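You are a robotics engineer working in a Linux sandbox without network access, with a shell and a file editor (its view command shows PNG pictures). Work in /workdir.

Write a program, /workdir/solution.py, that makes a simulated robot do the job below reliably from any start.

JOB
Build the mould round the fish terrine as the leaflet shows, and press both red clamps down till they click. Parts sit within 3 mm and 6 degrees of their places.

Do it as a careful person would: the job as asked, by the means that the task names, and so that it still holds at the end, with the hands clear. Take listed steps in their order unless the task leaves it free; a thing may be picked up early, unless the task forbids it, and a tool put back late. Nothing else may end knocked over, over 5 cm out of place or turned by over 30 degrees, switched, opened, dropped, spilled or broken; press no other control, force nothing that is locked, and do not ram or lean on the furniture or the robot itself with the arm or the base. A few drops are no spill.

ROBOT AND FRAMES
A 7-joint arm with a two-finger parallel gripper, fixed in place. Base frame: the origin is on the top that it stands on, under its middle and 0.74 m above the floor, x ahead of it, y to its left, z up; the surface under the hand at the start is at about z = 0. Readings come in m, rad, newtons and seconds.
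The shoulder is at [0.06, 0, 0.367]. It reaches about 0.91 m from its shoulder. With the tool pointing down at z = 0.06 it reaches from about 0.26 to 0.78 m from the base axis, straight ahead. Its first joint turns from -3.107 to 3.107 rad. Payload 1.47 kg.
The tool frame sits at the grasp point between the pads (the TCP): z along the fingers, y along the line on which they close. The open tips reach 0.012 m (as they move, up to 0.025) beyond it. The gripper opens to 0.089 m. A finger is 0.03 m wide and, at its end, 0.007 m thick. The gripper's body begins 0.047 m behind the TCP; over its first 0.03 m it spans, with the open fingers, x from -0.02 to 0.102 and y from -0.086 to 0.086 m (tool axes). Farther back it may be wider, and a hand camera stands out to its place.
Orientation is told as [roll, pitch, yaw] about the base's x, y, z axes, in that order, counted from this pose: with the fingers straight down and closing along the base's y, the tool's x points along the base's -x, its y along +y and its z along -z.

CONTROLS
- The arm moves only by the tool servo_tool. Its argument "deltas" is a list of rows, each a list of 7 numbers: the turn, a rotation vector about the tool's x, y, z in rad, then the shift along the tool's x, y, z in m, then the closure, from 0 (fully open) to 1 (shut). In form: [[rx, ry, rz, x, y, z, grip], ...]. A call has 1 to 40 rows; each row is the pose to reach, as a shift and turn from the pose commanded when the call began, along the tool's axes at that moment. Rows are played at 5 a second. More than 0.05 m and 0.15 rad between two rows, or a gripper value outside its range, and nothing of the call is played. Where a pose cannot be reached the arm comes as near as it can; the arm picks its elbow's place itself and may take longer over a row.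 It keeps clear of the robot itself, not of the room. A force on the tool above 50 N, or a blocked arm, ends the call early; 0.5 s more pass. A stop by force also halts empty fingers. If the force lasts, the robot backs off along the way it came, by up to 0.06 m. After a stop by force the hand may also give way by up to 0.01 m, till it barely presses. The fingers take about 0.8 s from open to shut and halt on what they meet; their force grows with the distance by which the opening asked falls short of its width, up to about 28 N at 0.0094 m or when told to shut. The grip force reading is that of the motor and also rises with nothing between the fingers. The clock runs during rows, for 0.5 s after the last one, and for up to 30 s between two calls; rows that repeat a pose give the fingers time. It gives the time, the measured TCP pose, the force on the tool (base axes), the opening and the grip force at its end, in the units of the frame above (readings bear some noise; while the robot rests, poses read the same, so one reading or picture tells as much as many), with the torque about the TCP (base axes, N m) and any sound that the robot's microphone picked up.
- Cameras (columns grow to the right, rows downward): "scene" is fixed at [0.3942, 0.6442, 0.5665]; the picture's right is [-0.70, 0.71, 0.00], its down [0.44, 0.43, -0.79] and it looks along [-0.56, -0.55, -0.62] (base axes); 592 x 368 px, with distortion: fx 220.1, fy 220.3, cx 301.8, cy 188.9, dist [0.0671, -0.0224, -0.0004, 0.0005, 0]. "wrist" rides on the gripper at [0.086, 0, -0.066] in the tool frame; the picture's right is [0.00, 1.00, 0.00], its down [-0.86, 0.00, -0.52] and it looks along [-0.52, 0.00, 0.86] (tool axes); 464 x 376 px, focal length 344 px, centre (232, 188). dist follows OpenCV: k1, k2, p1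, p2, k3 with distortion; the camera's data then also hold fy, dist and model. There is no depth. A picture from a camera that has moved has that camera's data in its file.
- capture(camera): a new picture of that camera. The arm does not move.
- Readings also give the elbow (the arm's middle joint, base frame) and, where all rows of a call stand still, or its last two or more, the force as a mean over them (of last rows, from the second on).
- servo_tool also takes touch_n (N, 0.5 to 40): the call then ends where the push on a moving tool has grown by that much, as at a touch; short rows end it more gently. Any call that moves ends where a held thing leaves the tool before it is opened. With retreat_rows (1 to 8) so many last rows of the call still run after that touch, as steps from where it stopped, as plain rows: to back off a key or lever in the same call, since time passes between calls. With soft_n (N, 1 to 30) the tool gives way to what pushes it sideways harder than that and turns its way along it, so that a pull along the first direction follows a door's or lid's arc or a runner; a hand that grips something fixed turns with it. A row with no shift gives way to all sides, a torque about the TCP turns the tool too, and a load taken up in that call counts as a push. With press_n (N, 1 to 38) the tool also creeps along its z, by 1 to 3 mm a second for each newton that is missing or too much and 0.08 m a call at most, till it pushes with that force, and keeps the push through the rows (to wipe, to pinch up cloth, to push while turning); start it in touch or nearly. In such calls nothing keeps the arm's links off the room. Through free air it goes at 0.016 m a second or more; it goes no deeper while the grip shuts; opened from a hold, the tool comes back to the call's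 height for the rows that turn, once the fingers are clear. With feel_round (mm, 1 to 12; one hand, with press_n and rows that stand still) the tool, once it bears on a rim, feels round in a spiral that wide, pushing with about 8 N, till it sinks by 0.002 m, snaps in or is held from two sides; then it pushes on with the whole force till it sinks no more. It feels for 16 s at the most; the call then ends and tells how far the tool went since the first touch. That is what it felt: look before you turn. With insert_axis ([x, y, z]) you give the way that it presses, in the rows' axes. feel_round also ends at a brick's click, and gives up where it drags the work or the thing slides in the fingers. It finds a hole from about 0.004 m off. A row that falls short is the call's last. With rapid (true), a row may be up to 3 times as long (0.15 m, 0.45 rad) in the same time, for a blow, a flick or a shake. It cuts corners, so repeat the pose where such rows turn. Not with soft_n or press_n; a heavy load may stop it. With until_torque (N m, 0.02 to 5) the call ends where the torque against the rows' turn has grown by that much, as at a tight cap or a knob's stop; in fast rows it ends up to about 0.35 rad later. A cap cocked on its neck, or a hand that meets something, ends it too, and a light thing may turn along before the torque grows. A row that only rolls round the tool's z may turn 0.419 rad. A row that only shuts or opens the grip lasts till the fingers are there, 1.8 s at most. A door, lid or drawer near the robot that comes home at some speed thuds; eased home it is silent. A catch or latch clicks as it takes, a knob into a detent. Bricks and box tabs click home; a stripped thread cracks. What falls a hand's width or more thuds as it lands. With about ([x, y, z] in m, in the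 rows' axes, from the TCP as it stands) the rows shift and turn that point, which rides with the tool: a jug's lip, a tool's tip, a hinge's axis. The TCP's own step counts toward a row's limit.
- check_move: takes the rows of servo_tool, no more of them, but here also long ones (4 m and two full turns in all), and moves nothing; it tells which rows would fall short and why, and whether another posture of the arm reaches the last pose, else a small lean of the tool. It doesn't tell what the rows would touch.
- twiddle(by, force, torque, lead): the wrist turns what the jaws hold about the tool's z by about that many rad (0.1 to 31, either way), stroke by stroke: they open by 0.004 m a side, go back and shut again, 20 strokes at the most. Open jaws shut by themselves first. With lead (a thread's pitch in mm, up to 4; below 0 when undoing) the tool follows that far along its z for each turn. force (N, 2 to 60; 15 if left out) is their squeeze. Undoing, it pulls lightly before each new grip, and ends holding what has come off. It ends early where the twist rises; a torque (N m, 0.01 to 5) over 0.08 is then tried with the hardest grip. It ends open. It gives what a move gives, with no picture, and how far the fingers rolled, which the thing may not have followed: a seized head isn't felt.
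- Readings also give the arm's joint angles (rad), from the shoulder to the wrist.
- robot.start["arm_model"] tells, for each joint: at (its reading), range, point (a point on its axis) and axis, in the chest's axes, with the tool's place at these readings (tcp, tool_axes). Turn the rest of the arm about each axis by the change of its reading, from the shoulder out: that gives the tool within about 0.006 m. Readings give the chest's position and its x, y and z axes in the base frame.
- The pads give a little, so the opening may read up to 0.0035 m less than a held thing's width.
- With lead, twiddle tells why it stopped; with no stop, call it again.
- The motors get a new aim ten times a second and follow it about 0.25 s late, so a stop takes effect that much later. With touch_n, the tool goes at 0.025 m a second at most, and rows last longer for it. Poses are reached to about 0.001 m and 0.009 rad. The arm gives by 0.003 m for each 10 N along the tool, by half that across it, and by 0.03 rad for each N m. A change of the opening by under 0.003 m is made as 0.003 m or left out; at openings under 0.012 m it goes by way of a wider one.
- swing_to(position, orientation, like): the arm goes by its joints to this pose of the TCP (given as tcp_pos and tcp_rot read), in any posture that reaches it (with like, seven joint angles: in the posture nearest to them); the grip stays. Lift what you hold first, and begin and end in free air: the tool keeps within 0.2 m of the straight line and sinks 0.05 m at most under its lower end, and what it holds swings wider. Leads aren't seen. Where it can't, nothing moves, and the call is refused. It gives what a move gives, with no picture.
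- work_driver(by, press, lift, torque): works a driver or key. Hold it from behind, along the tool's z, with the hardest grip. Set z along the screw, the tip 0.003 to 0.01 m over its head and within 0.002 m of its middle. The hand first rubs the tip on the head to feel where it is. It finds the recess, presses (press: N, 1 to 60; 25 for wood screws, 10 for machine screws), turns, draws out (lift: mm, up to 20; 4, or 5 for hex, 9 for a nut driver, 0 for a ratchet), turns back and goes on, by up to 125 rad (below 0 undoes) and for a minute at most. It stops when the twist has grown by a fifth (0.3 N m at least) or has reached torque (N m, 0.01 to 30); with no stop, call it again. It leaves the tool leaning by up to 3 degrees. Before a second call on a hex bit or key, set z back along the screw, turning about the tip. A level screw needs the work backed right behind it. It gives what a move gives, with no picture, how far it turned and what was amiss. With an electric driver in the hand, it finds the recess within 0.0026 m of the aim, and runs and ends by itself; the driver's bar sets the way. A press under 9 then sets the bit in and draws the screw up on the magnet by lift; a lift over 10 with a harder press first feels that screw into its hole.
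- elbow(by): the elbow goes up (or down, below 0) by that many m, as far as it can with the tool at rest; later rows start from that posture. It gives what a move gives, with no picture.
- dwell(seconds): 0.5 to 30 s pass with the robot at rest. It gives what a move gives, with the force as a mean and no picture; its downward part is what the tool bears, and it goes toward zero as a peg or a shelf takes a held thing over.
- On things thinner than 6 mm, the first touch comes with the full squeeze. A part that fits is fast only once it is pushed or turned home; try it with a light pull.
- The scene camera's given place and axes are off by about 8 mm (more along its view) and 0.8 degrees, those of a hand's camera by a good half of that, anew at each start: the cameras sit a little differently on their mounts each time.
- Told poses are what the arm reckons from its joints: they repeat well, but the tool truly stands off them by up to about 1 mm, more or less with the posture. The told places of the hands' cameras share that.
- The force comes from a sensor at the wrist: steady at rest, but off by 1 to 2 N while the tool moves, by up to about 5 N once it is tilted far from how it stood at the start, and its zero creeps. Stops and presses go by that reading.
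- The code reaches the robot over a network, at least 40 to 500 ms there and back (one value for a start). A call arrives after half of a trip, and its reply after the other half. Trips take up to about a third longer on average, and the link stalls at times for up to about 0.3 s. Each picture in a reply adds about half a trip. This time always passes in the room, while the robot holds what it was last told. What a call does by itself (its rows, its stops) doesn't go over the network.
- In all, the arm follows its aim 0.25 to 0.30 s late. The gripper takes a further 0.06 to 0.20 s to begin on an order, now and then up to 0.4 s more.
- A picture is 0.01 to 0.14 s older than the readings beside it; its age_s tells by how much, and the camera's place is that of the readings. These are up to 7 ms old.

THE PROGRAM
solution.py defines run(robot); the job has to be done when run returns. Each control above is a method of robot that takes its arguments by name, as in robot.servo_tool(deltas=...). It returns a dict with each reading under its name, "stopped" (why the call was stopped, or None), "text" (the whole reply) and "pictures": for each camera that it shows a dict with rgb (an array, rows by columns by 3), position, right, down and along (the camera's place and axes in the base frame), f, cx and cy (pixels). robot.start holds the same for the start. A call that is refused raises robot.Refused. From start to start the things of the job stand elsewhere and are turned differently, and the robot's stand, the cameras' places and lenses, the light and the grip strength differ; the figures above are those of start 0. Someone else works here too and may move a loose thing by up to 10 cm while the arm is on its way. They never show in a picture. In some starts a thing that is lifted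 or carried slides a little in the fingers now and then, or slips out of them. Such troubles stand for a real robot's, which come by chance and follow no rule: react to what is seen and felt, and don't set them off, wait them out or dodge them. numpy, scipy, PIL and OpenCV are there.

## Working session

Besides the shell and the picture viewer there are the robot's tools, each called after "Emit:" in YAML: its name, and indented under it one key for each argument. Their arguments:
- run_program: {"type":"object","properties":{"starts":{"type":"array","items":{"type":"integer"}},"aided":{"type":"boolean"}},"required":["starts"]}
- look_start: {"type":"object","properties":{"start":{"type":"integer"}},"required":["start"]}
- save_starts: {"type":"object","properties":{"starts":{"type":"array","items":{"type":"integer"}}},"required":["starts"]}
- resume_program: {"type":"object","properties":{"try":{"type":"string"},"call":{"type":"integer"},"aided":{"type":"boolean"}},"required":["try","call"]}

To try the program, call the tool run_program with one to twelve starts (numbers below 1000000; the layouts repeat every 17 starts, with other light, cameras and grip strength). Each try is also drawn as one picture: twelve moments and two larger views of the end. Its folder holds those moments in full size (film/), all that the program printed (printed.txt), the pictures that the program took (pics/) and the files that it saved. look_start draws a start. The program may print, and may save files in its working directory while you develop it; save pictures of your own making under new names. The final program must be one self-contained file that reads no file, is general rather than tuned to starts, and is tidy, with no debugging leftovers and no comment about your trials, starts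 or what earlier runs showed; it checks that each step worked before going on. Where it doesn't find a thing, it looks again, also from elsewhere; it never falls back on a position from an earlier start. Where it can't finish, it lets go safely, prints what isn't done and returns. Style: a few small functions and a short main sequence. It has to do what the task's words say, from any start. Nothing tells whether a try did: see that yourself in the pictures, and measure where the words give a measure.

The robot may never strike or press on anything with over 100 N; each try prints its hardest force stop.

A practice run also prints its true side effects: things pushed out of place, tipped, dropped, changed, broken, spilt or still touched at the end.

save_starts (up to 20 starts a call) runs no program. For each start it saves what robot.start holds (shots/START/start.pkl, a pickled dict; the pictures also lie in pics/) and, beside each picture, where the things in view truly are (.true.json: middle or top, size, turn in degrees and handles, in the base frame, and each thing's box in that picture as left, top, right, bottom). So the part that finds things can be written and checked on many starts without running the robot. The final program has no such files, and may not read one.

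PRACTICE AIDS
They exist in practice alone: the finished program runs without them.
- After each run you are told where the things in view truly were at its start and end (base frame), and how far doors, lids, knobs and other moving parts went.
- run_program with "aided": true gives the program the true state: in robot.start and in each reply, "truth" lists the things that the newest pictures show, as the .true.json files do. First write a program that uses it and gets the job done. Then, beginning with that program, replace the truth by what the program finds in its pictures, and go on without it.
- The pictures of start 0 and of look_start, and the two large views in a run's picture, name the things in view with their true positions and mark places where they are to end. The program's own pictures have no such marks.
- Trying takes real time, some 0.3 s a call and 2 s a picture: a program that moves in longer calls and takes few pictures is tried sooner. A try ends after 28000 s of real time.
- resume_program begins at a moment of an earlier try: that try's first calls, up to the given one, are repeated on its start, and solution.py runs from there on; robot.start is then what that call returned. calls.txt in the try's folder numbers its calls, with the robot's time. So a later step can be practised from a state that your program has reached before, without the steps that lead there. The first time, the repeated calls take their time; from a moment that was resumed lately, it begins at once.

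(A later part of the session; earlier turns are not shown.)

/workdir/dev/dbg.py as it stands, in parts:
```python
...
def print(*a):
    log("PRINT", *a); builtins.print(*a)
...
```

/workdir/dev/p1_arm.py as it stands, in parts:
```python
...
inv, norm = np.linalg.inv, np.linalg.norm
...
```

Emit:
run_program:
  starts: [90,91,92,93,94,95,96,97,98,99,100,101]

```text
start 90: the program ran to its end; ended at 731 s after 365 calls; force stops 0; side effects: none; picture: runs/048_start90/film.png
truly, at the start (base frame, m): mould base middle [0.334, 0.003, 0.016], turned -29.0 degrees; long side plate middle [0.562, 0.117, 0.037], turned -135.0 degrees; end plate middle [0.551, 0.209, 0.037], turned -135.0 degrees; long side plate middle [0.613, 0.066, 0.037], turned -135.0 degrees; end plate middle [0.47, 0.126, 0.037], turned -135.0 degrees; fish terrine middle [0.145, -0.175, 0.029], turned -136.0 degrees; pressing board middle [0.198, -0.23, 0.022], turned -136.0 degrees; bridge clamp middle [0.241, -0.274, 0.051], turned -46.0 degrees; bridge clamp middle [0.278, -0.311, 0.051], turned -46.0 degrees; terrine mould leaflet middle [0.521, -0.282, 0.133], turned -135.0 degrees; terrine tray middle [0.207, -0.238, 0.009], turned -136.0 degrees
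truly, at the end (base frame, m): mould base middle [0.334, 0.003, 0.016], turned -29.0 degrees; long side plate middle [0.35, 0.03, 0.049], turned 151.0 degrees; end plate middle [0.408, -0.038, 0.049], turned -119.0 degrees; long side plate middle [0.319, -0.024, 0.049], turned 151.0 degrees; end plate middle [0.261, 0.044, 0.049], turned -119.0 degrees; pressing board middle [0.335, 0.003, 0.094], turned -29.0 degrees; bridge clamp middle [0.291, 0.028, 0.063], turned -29.0 degrees; bridge clamp middle [0.378, -0.021, 0.063], turned -29.0 degrees; terrine mould leaflet middle [0.521, -0.282, 0.133], turned -135.0 degrees; plate drainer middle [0.562, 0.117, 0.01], turned -135.0 degrees; terrine tray middle [0.21, -0.245, 0.009], turned -136.0 degrees

start 91: the program ran to its end; ended at 917 s after 456 calls; force stops 0; side effects: none; picture: runs/048_start91/film.png
truly, at the start (base frame, m): mould base middle [0.384, -0.005, 0.016], turned -13.0 degrees; long side plate middle [0.602, 0.157, 0.037], turned -131.0 degrees; end plate middle [0.586, 0.248, 0.037], turned -131.0 degrees; long side plate middle [0.656, 0.109, 0.037], turned -131.0 degrees; end plate middle [0.51, 0.16, 0.037], turned -131.0 degrees; fish terrine middle [0.158, -0.156, 0.029], turned -133.0 degrees; pressing board middle [0.213, -0.208, 0.022], turned -133.0 degrees; bridge clamp middle [0.257, -0.251, 0.051], turned -43.0 degrees; bridge clamp middle [0.295, -0.286, 0.051], turned -43.0 degrees; terrine mould leaflet middle [0.607, -0.202, 0.133], turned -132.0 degrees; terrine tray middle [0.221, -0.216, 0.009], turned -133.0 degrees; plate drainer middle [0.602, 0.157, 0.01], turned -131.0 degrees
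truly, at the end (base frame, m): mould base middle [0.384, -0.005, 0.016], turned -13.0 degrees; long side plate middle [0.391, 0.026, 0.049], turned 167.0 degrees; end plate middle [0.466, -0.023, 0.049], turned -103.0 degrees; long side plate middle [0.377, -0.035, 0.049], turned 167.0 degrees; end plate middle [0.302, 0.013, 0.049], turned -103.0 degrees; fish terrine middle [0.385, -0.004, 0.051], turned -13.0 degrees; pressing board middle [0.384, -0.005, 0.094], turned -13.0 degrees; bridge clamp middle [0.335, 0.006, 0.063], turned -13.0 degrees; bridge clamp middle [0.433, -0.016, 0.063], turned -13.0 degrees; terrine mould leaflet middle [0.608, -0.202, 0.133], turned -132.0 degrees; plate drainer middle [0.601, 0.157, 0.01], turned -131.0 degrees; terrine tray middle [0.252, -0.246, 0.009], turned -134.0 degrees
the terrine slipped out; trying again
the long plate slipped out; trying again

start 92: the program ran to its end; ended at 680 s after 340 calls; force stops 0; side effects: none; picture: runs/048_start92/film.png
truly, at the start (base frame, m): mould base middle [0.307, -0.319, 0.016], turned -82.0 degrees; long side plate middle [0.564, -0.294, 0.037], turned 176.0 degrees; end plate middle [0.627, -0.226, 0.037], turned 176.0 degrees; long side plate middle [0.559, -0.365, 0.037], turned 176.0 degrees; end plate middle [0.512, -0.217, 0.037], turned 176.0 degrees; fish terrine middle [0.05, -0.225, 0.029], turned 180.0 degrees; pressing board middle [0.05, -0.301, 0.022], turned 180.0 degrees; bridge clamp middle [0.05, -0.363, 0.051], turned -90.0 degrees; bridge clamp middle [0.05, -0.415, 0.051], turned -90.0 degrees; plate drainer middle [0.564, -0.294, 0.01], turned 176.0 degrees
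truly, at the end (base frame, m): mould base middle [0.307, -0.319, 0.016], turned -82.0 degrees; long side plate middle [0.338, -0.314, 0.049], turned 98.0 degrees; end plate middle [0.319, -0.402, 0.049], turned -172.0 degrees; long side plate middle [0.276, -0.323, 0.049], turned 98.0 degrees; end plate middle [0.295, -0.235, 0.049], turned -171.0 degrees; fish terrine middle [0.308, -0.319, 0.051], turned -82.0 degrees; pressing board middle [0.307, -0.318, 0.094], turned -82.0 degrees; bridge clamp middle [0.3, -0.269, 0.063], turned -82.0 degrees; bridge clamp middle [0.314, -0.368, 0.063], turned -82.0 degrees; terrine mould leaflet middle [0.296, -0.574, 0.133], turned 179.0 degrees; plate drainer middle [0.564, -0.293, 0.01], turned 176.0 degrees; terrine tray middle [0.05, -0.313, 0.009], turned 180.0 degrees

start 93: the program ran to its end; ended at 743 s after 339 calls; force stops 0; side effects: none; picture: runs/048_start93/film.png
truly, at the start (base frame, m): mould base middle [0.491, 0.042, 0.016], turned -132.0 degrees; long side plate middle [0.657, 0.241, 0.037], turned -137.0 degrees; end plate middle [0.65, 0.333, 0.037], turned -137.0 degrees; long side plate middle [0.706, 0.188, 0.037], turned -137.0 degrees; end plate middle [0.565, 0.254, 0.037], turned -137.0 degrees; fish terrine middle [0.23, -0.088, 0.029], turned -135.0 degrees; pressing board middle [0.284, -0.142, 0.022], turned -135.0 degrees; bridge clamp middle [0.327, -0.186, 0.051], turned -45.0 degrees; bridge clamp middle [0.364, -0.222, 0.051], turned -45.0 degrees; plate drainer middle [0.657, 0.241, 0.01], turned -137.0 degrees; terrine mould leaflet middle [0.672, -0.133, 0.133], turned -136.0 degrees; terrine tray middle [0.292, -0.151, 0.009], turned -135.0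 degrees
truly, at the end (base frame, m): mould base middle [0.491, 0.042, 0.016], turned -132.0 degrees; long side plate middle [0.514, 0.021, 0.049], turned -132.0 degrees; end plate middle [0.435, -0.022, 0.049], turned 139.0 degrees; long side plate middle [0.468, 0.062, 0.049], turned -131.0 degrees; end plate middle [0.547, 0.104, 0.049], turned 139.0 degrees; fish terrine middle [0.49, 0.042, 0.051], turned -132.0 degrees; pressing board middle [0.491, 0.041, 0.094], turned -132.0 degrees; bridge clamp middle [0.524, 0.079, 0.063], turned 48.0 degrees; bridge clamp middle [0.458, 0.004, 0.063], turned 48.0 degrees; terrine mould leaflet middle [0.672, -0.133, 0.133], turned -136.0 degrees; terrine tray middle [0.292, -0.151, 0.009], turned -135.0 degrees; plate drainer middle [0.657, 0.241, 0.01], turned -137.0 degrees

start 94: the program ran to its end; ended at 698 s after 381 calls; force stops 0; side effects: none; picture: runs/048_start94/film.png
truly, at the start (base frame, m): mould base middle [0.217, 0.41, 0.016], turned -172.0 degrees; long side plate middle [0.321, 0.667, 0.037], turned -92.0 degrees; end plate middle [0.251, 0.728, 0.037], turned -92.0 degrees; long side plate middle [0.392, 0.665, 0.037], turned -92.0 degrees; end plate middle [0.246, 0.612, 0.037], turned -92.0 degrees; fish terrine middle [0.22, 0.172, 0.029], turned -90.0 degrees; pressing board middle [0.296, 0.172, 0.022], turned -90.0 degrees; bridge clamp middle [0.358, 0.172, 0.051], turned 0.0 degrees; bridge clamp middle [0.41, 0.172, 0.051], turned 0.0 degrees
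truly, at the end (base frame, m): mould base middle [0.217, 0.41, 0.016], turned -172.0 degrees; long side plate middle [0.221, 0.379, 0.049], turned -172.0 degrees; end plate middle [0.134, 0.399, 0.049], turned -82.0 degrees; long side plate middle [0.213, 0.441, 0.049], turned 8.0 degrees; end plate middle [0.301, 0.422, 0.049], turned -82.0 degrees; fish terrine middle [0.217, 0.41, 0.051], turned 8.0 degrees; pressing board middle [0.217, 0.409, 0.094], turned 8.0 degrees; bridge clamp middle [0.167, 0.403, 0.063], turned 8.0 degrees; bridge clamp middle [0.266, 0.417, 0.063], turned 8.0 degrees; terrine tray middle [0.308, 0.172, 0.009], turned -90.0 degrees; plate drainer middle [0.321, 0.667, 0.01], turned -92.0 degrees
the fingers missed the pressing board; trying again

start 95: the program ran to its end; ended at 641 s after 340 calls; force stops 0; side effects: none; picture: runs/048_start95/film.png
truly, at the start (base frame, m): mould base middle [0.447, 0.158, 0.016], turned -43.0 degrees; long side plate middle [0.696, 0.254, 0.037], turned -130.0 degrees; end plate middle [0.678, 0.345, 0.037], turned -130.0 degrees; long side plate middle [0.751, 0.207, 0.037], turned -130.0 degrees; end plate middle [0.603, 0.256, 0.037], turned -130.0 degrees; fish terrine middle [0.259, -0.057, 0.029], turned -133.0 degrees; pressing board middle [0.314, -0.109, 0.022], turned -133.0 degrees; bridge clamp middle [0.359, -0.151, 0.051], turned -43.0 degrees; bridge clamp middle [0.397, -0.187, 0.051], turned -43.0 degrees; terrine tray middle [0.323, -0.117, 0.009], turned -133.0 degrees; terrine mould leaflet middle [0.687, -0.109, 0.133], turned -135.0 degrees
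truly, at the end (base frame, m): mould base middle [0.447, 0.158, 0.016], turned -43.0 degrees; long side plate middle [0.469, 0.181, 0.049], turned -43.0 degrees; end plate middle [0.508, 0.101, 0.049], turned -134.0 degrees; long side plate middle [0.426, 0.136, 0.049], turned -44.0 degrees; end plate middle [0.386, 0.217, 0.049], turned -133.0 degrees; pressing board middle [0.448, 0.158, 0.094], turned -43.0 degrees; bridge clamp middle [0.484, 0.124, 0.063], turned -43.0 degrees; bridge clamp middle [0.411, 0.193, 0.063], turned -43.0 degrees; terrine mould leaflet middle [0.687, -0.109, 0.133], turned -135.0 degrees; plate drainer middle [0.696, 0.254, 0.01], turned -130.0 degrees; terrine tray middle [0.321, -0.115, 0.009], turned -133.0 degrees

start 96: the program ran to its end; ended at 808 s after 429 calls; force stops 0; side effects: none; picture: runs/048_start96/film.png
truly, at the start (base frame, m): mould base middle [0.47, -0.311, 0.016], turned 98.0 degrees; long side plate middle [0.694, -0.342, 0.037], turned 179.0 degrees; end plate middle [0.751, -0.271, 0.037], turned 179.0 degrees; long side plate middle [0.693, -0.413, 0.037], turned 179.0 degrees; end plate middle [0.637, -0.269, 0.037], turned 179.0 degrees; fish terrine middle [0.139, -0.224, 0.029], turned -176.0 degrees; pressing board middle [0.144, -0.3, 0.022], turned -176.0 degrees; bridge clamp middle [0.148, -0.362, 0.051], turned -86.0 degrees; bridge clamp middle [0.152, -0.414, 0.051], turned -86.0 degrees
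truly, at the end (base frame, m): mould base middle [0.47, -0.311, 0.016], turned 98.0 degrees; long side plate middle [0.501, -0.306, 0.049], turned 98.0 degrees; end plate middle [0.458, -0.227, 0.049], turned -172.0 degrees; long side plate middle [0.439, -0.315, 0.049], turned -82.0 degrees; end plate middle [0.481, -0.394, 0.049], turned -172.0 degrees; fish terrine middle [0.471, -0.311, 0.051], turned -82.0 degrees; pressing board middle [0.47, -0.311, 0.094], turned -82.0 degrees; bridge clamp middle [0.477, -0.36, 0.063], turned -82.0 degrees; bridge clamp middle [0.463, -0.261, 0.063], turned -82.0 degrees; terrine mould leaflet middle [0.517, -0.577, 0.133], turned 180.0 degrees; plate drainer middle [0.694, -0.341, 0.01], turned 179.0 degrees; terrine tray middle [0.145, -0.312, 0.009], turned -176.0 degrees
the terrine slipped out; trying again
the terrine slipped out; trying again

start 97: the program ran to its end; ended at 600 s after 339 calls; force stops 0; side effects: none; picture: runs/048_start97/film.png
truly, at the start (base frame, m): mould base middle [0.367, -0.309, 0.016], turned 95.0 degrees; long side plate middle [0.667, -0.292, 0.037], turned -174.0 degrees; end plate middle [0.718, -0.215, 0.037], turned -174.0 degrees; long side plate middle [0.674, -0.364, 0.037], turned -174.0 degrees; end plate middle [0.602, -0.226, 0.037], turned -174.0 degrees; fish terrine middle [0.15, -0.225, 0.029], turned 180.0 degrees; pressing board middle [0.15, -0.301, 0.022], turned 180.0 degrees; bridge clamp middle [0.15, -0.363, 0.051], turned -90.0 degrees; bridge clamp middle [0.15, -0.415, 0.051], turned -90.0 degrees; plate drainer middle [0.667, -0.292, 0.01], turned -174.0 degrees; terrine mould leaflet middle [0.536, -0.583, 0.133], turned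 179.0 degrees
truly, at the end (base frame, m): mould base middle [0.367, -0.309, 0.016], turned 95.0 degrees; long side plate middle [0.398, -0.307, 0.049], turned 94.0 degrees; end plate middle [0.374, -0.393, 0.049], turned -176.0 degrees; long side plate middle [0.336, -0.312, 0.049], turned 94.0 degrees; end plate middle [0.361, -0.225, 0.049], turned -176.0 degrees; pressing board middle [0.367, -0.309, 0.094], turned -86.0 degrees; bridge clamp middle [0.363, -0.259, 0.063], turned -86.0 degrees; bridge clamp middle [0.371, -0.359, 0.063], turned -85.0 degrees; terrine mould leaflet middle [0.536, -0.583, 0.133], turned 179.0 degrees; terrine tray middle [0.15, -0.313, 0.009], turned 180.0 degrees; plate drainer middle [0.667, -0.292, 0.01], turned -175.0 degrees

start 98: the program ran to its end; ended at 685 s after 372 calls; force stops 0; side effects: none; picture: runs/048_start98/film.png
truly, at the start (base frame, m): mould base middle [0.374, 0.042, 0.016], turned 127.0 degrees; long side plate middle [0.592, 0.162, 0.037], turned -136.0 degrees; end plate middle [0.583, 0.254, 0.037], turned -136.0 degrees; long side plate middle [0.642, 0.111, 0.037], turned -136.0 degrees; end plate middle [0.5, 0.173, 0.037], turned -136.0 degrees; fish terrine middle [0.17, -0.142, 0.029], turned -139.0 degrees; pressing board middle [0.22, -0.199, 0.022], turned -139.0 degrees; bridge clamp middle [0.26, -0.246, 0.051], turned -49.0 degrees; bridge clamp middle [0.295, -0.285, 0.051], turned -49.0 degrees; terrine mould leaflet middle [0.591, -0.238, 0.133], turned -135.0 degrees; plate drainer middle [0.592, 0.162, 0.01], turned -136.0 degrees; terrine tray middle [0.228, -0.208, 0.009], turned -139.0 degrees
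truly, at the end (base frame, m): mould base middle [0.374, 0.042, 0.016], turned 127.0 degrees; long side plate middle [0.399, 0.061, 0.049], turned -53.0 degrees; end plate middle [0.425, -0.025, 0.049], turned -143.0 degrees; long side plate middle [0.349, 0.023, 0.049], turned -53.0 degrees; end plate middle [0.323, 0.109, 0.049], turned -143.0 degrees; pressing board middle [0.374, 0.042, 0.094], turned -53.0 degrees; bridge clamp middle [0.344, 0.082, 0.063], turned -53.0 degrees; bridge clamp middle [0.404, 0.002, 0.063], turned -53.0 degrees; terrine mould leaflet middle [0.593, -0.239, 0.133], turned -135.0 degrees; plate drainer middle [0.592, 0.162, 0.01], turned -136.0 degrees; terrine tray middle [0.254, -0.24, 0.009], turned -139.0 degrees

start 99: the program ran to its end; ended at 710 s after 374 calls; force stops 0; side effects: none; picture: runs/048_start99/film.png
truly, at the start (base frame, m): mould base middle [0.512, 0.058, 0.016], turned 159.0 degrees; long side plate middle [0.707, 0.261, 0.037], turned -129.0 degrees; end plate middle [0.688, 0.351, 0.037], turned -129.0 degrees; long side plate middle [0.763, 0.215, 0.037], turned -129.0 degrees; end plate middle [0.615, 0.261, 0.037], turned -129.0 degrees; fish terrine middle [0.265, -0.053, 0.029], turned -135.0 degrees; pressing board middle [0.319, -0.107, 0.022], turned -135.0 degrees; bridge clamp middle [0.362, -0.15, 0.051], turned -45.0 degrees; bridge clamp middle [0.399, -0.187, 0.051], turned -45.0 degrees; plate drainer middle [0.707, 0.261, 0.01], turned -129.0 degrees
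truly, at the end (base frame, m): mould base middle [0.512, 0.058, 0.016], turned 159.0 degrees; long side plate middle [0.523, 0.087, 0.049], turned 159.0 degrees; end plate middle [0.592, 0.029, 0.049], turned -110.0 degrees; long side plate middle [0.502, 0.029, 0.049], turned 160.0 degrees; end plate middle [0.433, 0.088, 0.049], turned -110.0 degrees; fish terrine middle [0.511, 0.059, 0.051], turned 160.0 degrees; pressing board middle [0.513, 0.058, 0.094], turned -21.0 degrees; bridge clamp middle [0.559, 0.041, 0.063], turned -21.0 degrees; bridge clamp middle [0.466, 0.076, 0.063], turned -21.0 degrees; terrine mould leaflet middle [0.687, -0.121, 0.133], turned -134.0 degrees; plate drainer middle [0.707, 0.261, 0.01], turned -129.0 degrees; terrine tray middle [0.327, -0.115, 0.009], turned -135.0 degrees

start 100: the program ran to its end; ended at 732 s after 340 calls; force stops 0; side effects: none; picture: runs/048_start100/film.png
truly, at the start (base frame, m): mould base middle [0.287, -0.016, 0.016], turned 126.0 degrees; long side plate middle [0.535, 0.087, 0.037], turned -136.0 degrees; end plate middle [0.528, 0.179, 0.037], turned -136.0 degrees; long side plate middle [0.585, 0.035, 0.037], turned -136.0 degrees; end plate middle [0.444, 0.098, 0.037], turned -136.0 degrees; fish terrine middle [0.13, -0.187, 0.029], turned -135.0 degrees; pressing board middle [0.184, -0.241, 0.022], turned -135.0 degrees; bridge clamp middle [0.227, -0.284, 0.051], turned -45.0 degrees; bridge clamp middle [0.264, -0.321, 0.051], turned -45.0 degrees; plate drainer middle [0.535, 0.087, 0.01], turned -136.0 degrees
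truly, at the end (base frame, m): mould base middle [0.287, -0.016, 0.016], turned 126.0 degrees; long side plate middle [0.312, 0.002, 0.049], turned 126.0 degrees; end plate middle [0.337, -0.084, 0.049], turned -144.0 degrees; long side plate middle [0.261, -0.034, 0.049], turned 126.0 degrees; end plate middle [0.237, 0.052, 0.049], turned -144.0 degrees; pressing board middle [0.288, -0.016, 0.094], turned -53.0 degrees; bridge clamp middle [0.257, 0.024, 0.063], turned -54.0 degrees; bridge clamp middle [0.316, -0.056, 0.063], turned -54.0 degrees; terrine mould leaflet middle [0.551, -0.251, 0.133], turned -134.0 degrees; plate drainer middle [0.535, 0.087, 0.01], turned -136.0 degrees; terrine tray middle [0.192, -0.249, 0.009], turned -135.0 degrees

start 101: the program ran to its end; ended at 832 s after 382 calls; force stops 0; side effects: none; picture: runs/048_start101/film.png
truly, at the start (base frame, m): mould base middle [0.277, 0.414, 0.016], turned -17.0 degrees; long side plate middle [0.329, 0.671, 0.037], turned -97.0 degrees; end plate middle [0.265, 0.737, 0.037], turned -97.0 degrees; long side plate middle [0.4, 0.661, 0.037], turned -97.0 degrees; end plate middle [0.25, 0.622, 0.037], turned -97.0 degrees; fish terrine middle [0.225, 0.15, 0.029], turned -90.0 degrees; pressing board middle [0.301, 0.15, 0.022], turned -90.0 degrees; bridge clamp middle [0.363, 0.15, 0.051], turned 0.0 degrees; bridge clamp middle [0.414, 0.15, 0.051], turned 0.0 degrees; terrine mould leaflet middle [0.574, 0.374, 0.133], turned -90.0 degrees; terrine tray middle [0.313, 0.15, 0.009], turned -90.0 degrees
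truly, at the end (base frame, m): mould base middle [0.277, 0.414, 0.016], turned -17.0 degrees; long side plate middle [0.286, 0.444, 0.049], turned -17.0 degrees; end plate middle [0.358, 0.39, 0.049], turned -107.0 degrees; long side plate middle [0.268, 0.385, 0.049], turned -17.0 degrees; end plate middle [0.197, 0.438, 0.049], turned -107.0 degrees; pressing board middle [0.278, 0.414, 0.094], turned 163.0 degrees; bridge clamp middle [0.325, 0.4, 0.063], turned -17.0 degrees; bridge clamp middle [0.229, 0.428, 0.063], turned -17.0 degrees; terrine mould leaflet middle [0.574, 0.374, 0.133], turned -90.0 degrees; terrine tray middle [0.313, 0.15, 0.009], turned -90.0 degrees; plate drainer middle [0.329, 0.671, 0.01], turned -97.0 degrees
the long plate slipped out; trying again
```

```bash
cd /workdir && ls runs/048_start91 | head -20; ls runs/048_start91/film; cat dev/judge.py | head -40
```

```text
calls.txt
film
film.png
pics
printed.txt
solution.py
00_0s.png
01_31s.png
02_82s.png
03_110s.png
04_160s.png
05_202s.png
06_293s.png
07_362s.png
08_517s.png
09_640s.png
10_836s.png
11_917s.png
# paste-free judge: reads "start N: ... truly, at the end ..." text from stdin
import sys,re,numpy as np
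SE={'fish terrine':[(0,0,.051,0)],'long side plate':[(0,.031,.049,0),(0,-.031,.049,0)],'end plate':[(.084,0,.049,90),(-.084,0,.049,90)],'pressing board':[(0,0,.094,0)],'bridge clamp':[(.05,0,.063,0),(-.05,0,.063,0)]}
for line in sys.stdin:
    it=[(m[0].strip(),np.array(eval(m[1])),float(m[2])) for m in re.findall(r'([a-z ]+) middle (\[[^\]]*\]), turned (-?[\d.]+)',line)]
    if not it: continue
    _,b,a=[i for i in it if i[0]=='mould base'][0]; c,s=np.cos(np.radians(a)),np.sin(np.radians(a))
    out=[]
    for n,p,y in it:
        if n in SE:
            d=p-b; l=np.array([c*d[0]+s*d[1],-s*d[0]+c*d[1],p[2]])
            e=min((np.linalg.norm(l-q[:3]),abs((y-a-q[3]+90)%180-90)) for q in SE[n]); out.append(f"{n.split()[0]} {1e3*e[0]:.1f}/{e[1]:.0f}")
    print(len(out),' '.join(out))
```

View /workdir/runs/048_start91/film.png

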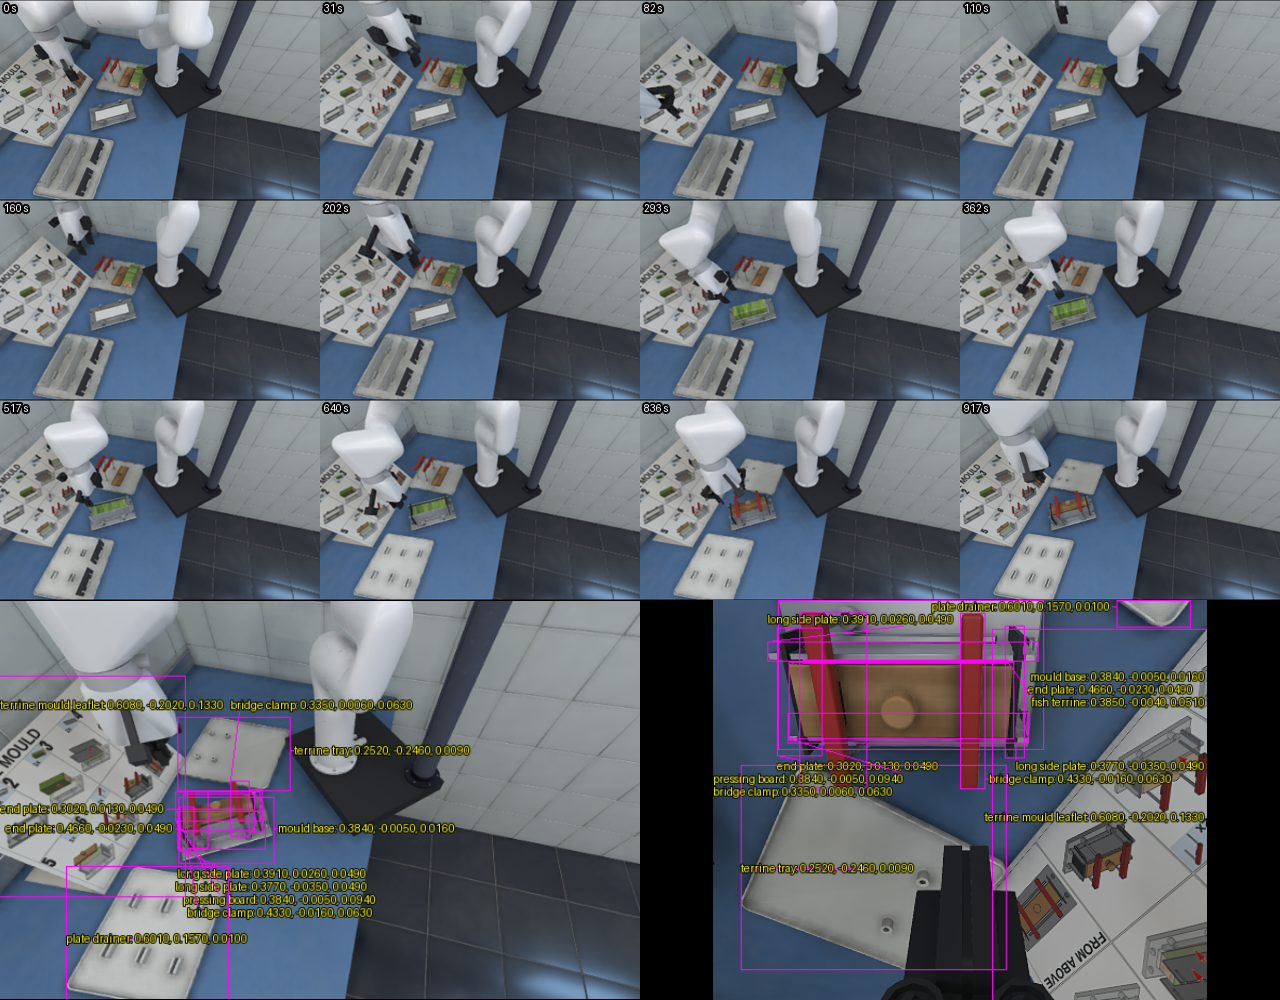

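```bash
cd /workdir && cat > dev/judge2.py <<'E'
# rows: start; base x y yaw; then kind x y z yaw (mm, degrees)
import sys,numpy as np
SE={'T':[(0,0,51,0)],'L':[(0,31.3,49,0),(0,-31.3,49,0)],'E':[(84,0,49,90),(-84,0,49,90)],'B':[(0,0,94,0)],'C':[(50,0,63,0),(-50,0,63,0)]}
for line in sys.stdin:
    f=line.split(';'); bx,by,a=map(float,f[1].split()); c,s=np.cos(np.radians(a)),np.sin(np.radians(a)); out=[]
    for it in f[2:]:
        k,*v=it.split(); x,y,z,w=map(float,v); l=np.array([c*(x-bx)+s*(y-by),-s*(x-bx)+c*(y-by),z])
        out.append((k,z,*min((np.linalg.norm(l-q[:3]),abs((w-a-q[3]+90)%180-90)) for q in SE[k])))
    print(f[0],''.join(o[0] for o in out),'worst %.1f mm %.0f deg'%(max(o[2] for o in out),max(o[3] for o in out)),'clamp z',[o[1] for o in out if o[0]=='C'])
E
python dev/judge2.py <<'E'
90;334 3 -29;L 350 30 49 151;E 408 -38 49 -119;L 319 -24 49 151;E 261 44 49 -119;B 335 3 94 -29;C 291 28 63 -29;C 378 -21 63 -29
91;384 -5 -13;L 391 26 49 167;E 466 -23 49 -103;L 377 -35 49 167;E 302 13 49 -103;T 385 -4 51 -13;B 384 -5 94 -13;C 335 6 63 -13;C 433 -16 63 -13
92;307 -319 -82;L 338 -314 49 98;E 319 -402 49 -172;L 276 -323 49 98;E 295 -235 49 -171;T 308 -319 51 -82;B 307 -318 94 -82;C 300 -269 63 -82;C 314 -368 63 -82
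93;491 42 -132;L 514 21 49 -132;E 435 -22 49 139;L 468 62 49 -131;E 547 104 49 139;T 490 42 51 -132;B 491 41 94 -132;C 524 79 63 48;C 458 4 63 48
94;217 410 -172;L 221 379 49 -172;E 134 399 49 -82;L 213 441 49 8;E 301 422 49 -82;T 217 410 51 8;B 217 409 94 8;C 167 403 63 8;C 266 417 63 8
95;447 158 -43;L 469 181 49 -43;E 508 101 49 -134;L 426 136 49 -44;E 386 217 49 -133;B 448 158 94 -43;C 484 124 63 -43;C 411 193 63 -43
96;470 -311 98;L 501 -306 49 98;E 458 -227 49 -172;L 439 -315 49 -82;E 481 -394 49 -172;T 471 -311 51 -82;B 470 -311 94 -82;C 477 -360 63 -82;C 463 -261 63 -82
97;367 -309 95;L 398 -307 49 94;E 374 -393 49 -176;L 336 -312 49 94;E 361 -225 49 -176;B 367 -309 94 -86;C 363 -259 63 -86;C 371 -359 63 -85
98;374 42 127;L 399 61 49 -53;E 425 -25 49 -143;L 349 23 49 -53;E 323 109 49 -143;B 374 42 94 -53;C 344 82 63 -53;C 404 2 63 -53
99;512 58 159;L 523 87 49 159;E 592 29 49 -110;L 502 29 49 160;E 433 88 49 -110;T 511 59 51 160;B 513 58 94 -21;C 559 41 63 -21;C 466 76 63 -21
100;287 -16 126;L 312 2 49 126;E 337 -84 49 -144;L 261 -34 49 126;E 237 52 49 -144;B 288 -16 94 -53;C 257 24 63 -54;C 316 -56 63 -54
101;277 414 -17;L 286 444 49 -17;E 358 390 49 -107;L 268 385 49 -17;E 197 438 49 -107;B 278 414 94 163;C 325 400 63 -17;C 229 428 63 -17
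E
python - <<'E'
import cv2,glob,numpy as np
ims=[]
for n in range(90,102):
    f=cv2.imread(f'/workdir/runs/048_start{n}/film.png'); i=f[600:1000,712:1208].copy()
    p=sorted(glob.glob(f'/workdir/runs/048_start{n}/pics/*wrist.png'))[-1]; i=cv2.imread(p); cv2.putText(i,str(n),(4,20),0,0.7,(0,255,255),2); ims.append(cv2.resize(i,None,fx=.75,fy=.75))
cv2.imwrite('/workdir/v/a.png',np.vstack([np.hstack(ims[k:k+4]) for k in (0,4,8)]))
E
```

```text
90 LELEBCC worst 1.1 mm 0 deg clamp z [63.0, 63.0]
91 LELETBCC worst 1.4 mm 0 deg clamp z [63.0, 63.0]
92 LELETBCC worst 1.0 mm 1 deg clamp z [63.0, 63.0]
93 LELETBCC worst 1.6 mm 1 deg clamp z [63.0, 63.0]
94 LELETBCC worst 1.0 mm 0 deg clamp z [63.0, 63.0]
95 LELEBCC worst 1.8 mm 1 deg clamp z [63.0, 63.0]
96 LELETBCC worst 1.0 mm 0 deg clamp z [63.0, 63.0]
97 LELEBCC worst 1.4 mm 1 deg clamp z [63.0, 63.0]
98 LELEBCC worst 0.5 mm 0 deg clamp z [63.0, 63.0]
99 LELETBCC worst 1.9 mm 1 deg clamp z [63.0, 63.0]
100 LELEBCC worst 1.0 mm 1 deg clamp z [63.0, 63.0]
101 LELEBCC worst 1.0 mm 0 deg clamp z [63.0, 63.0]
```

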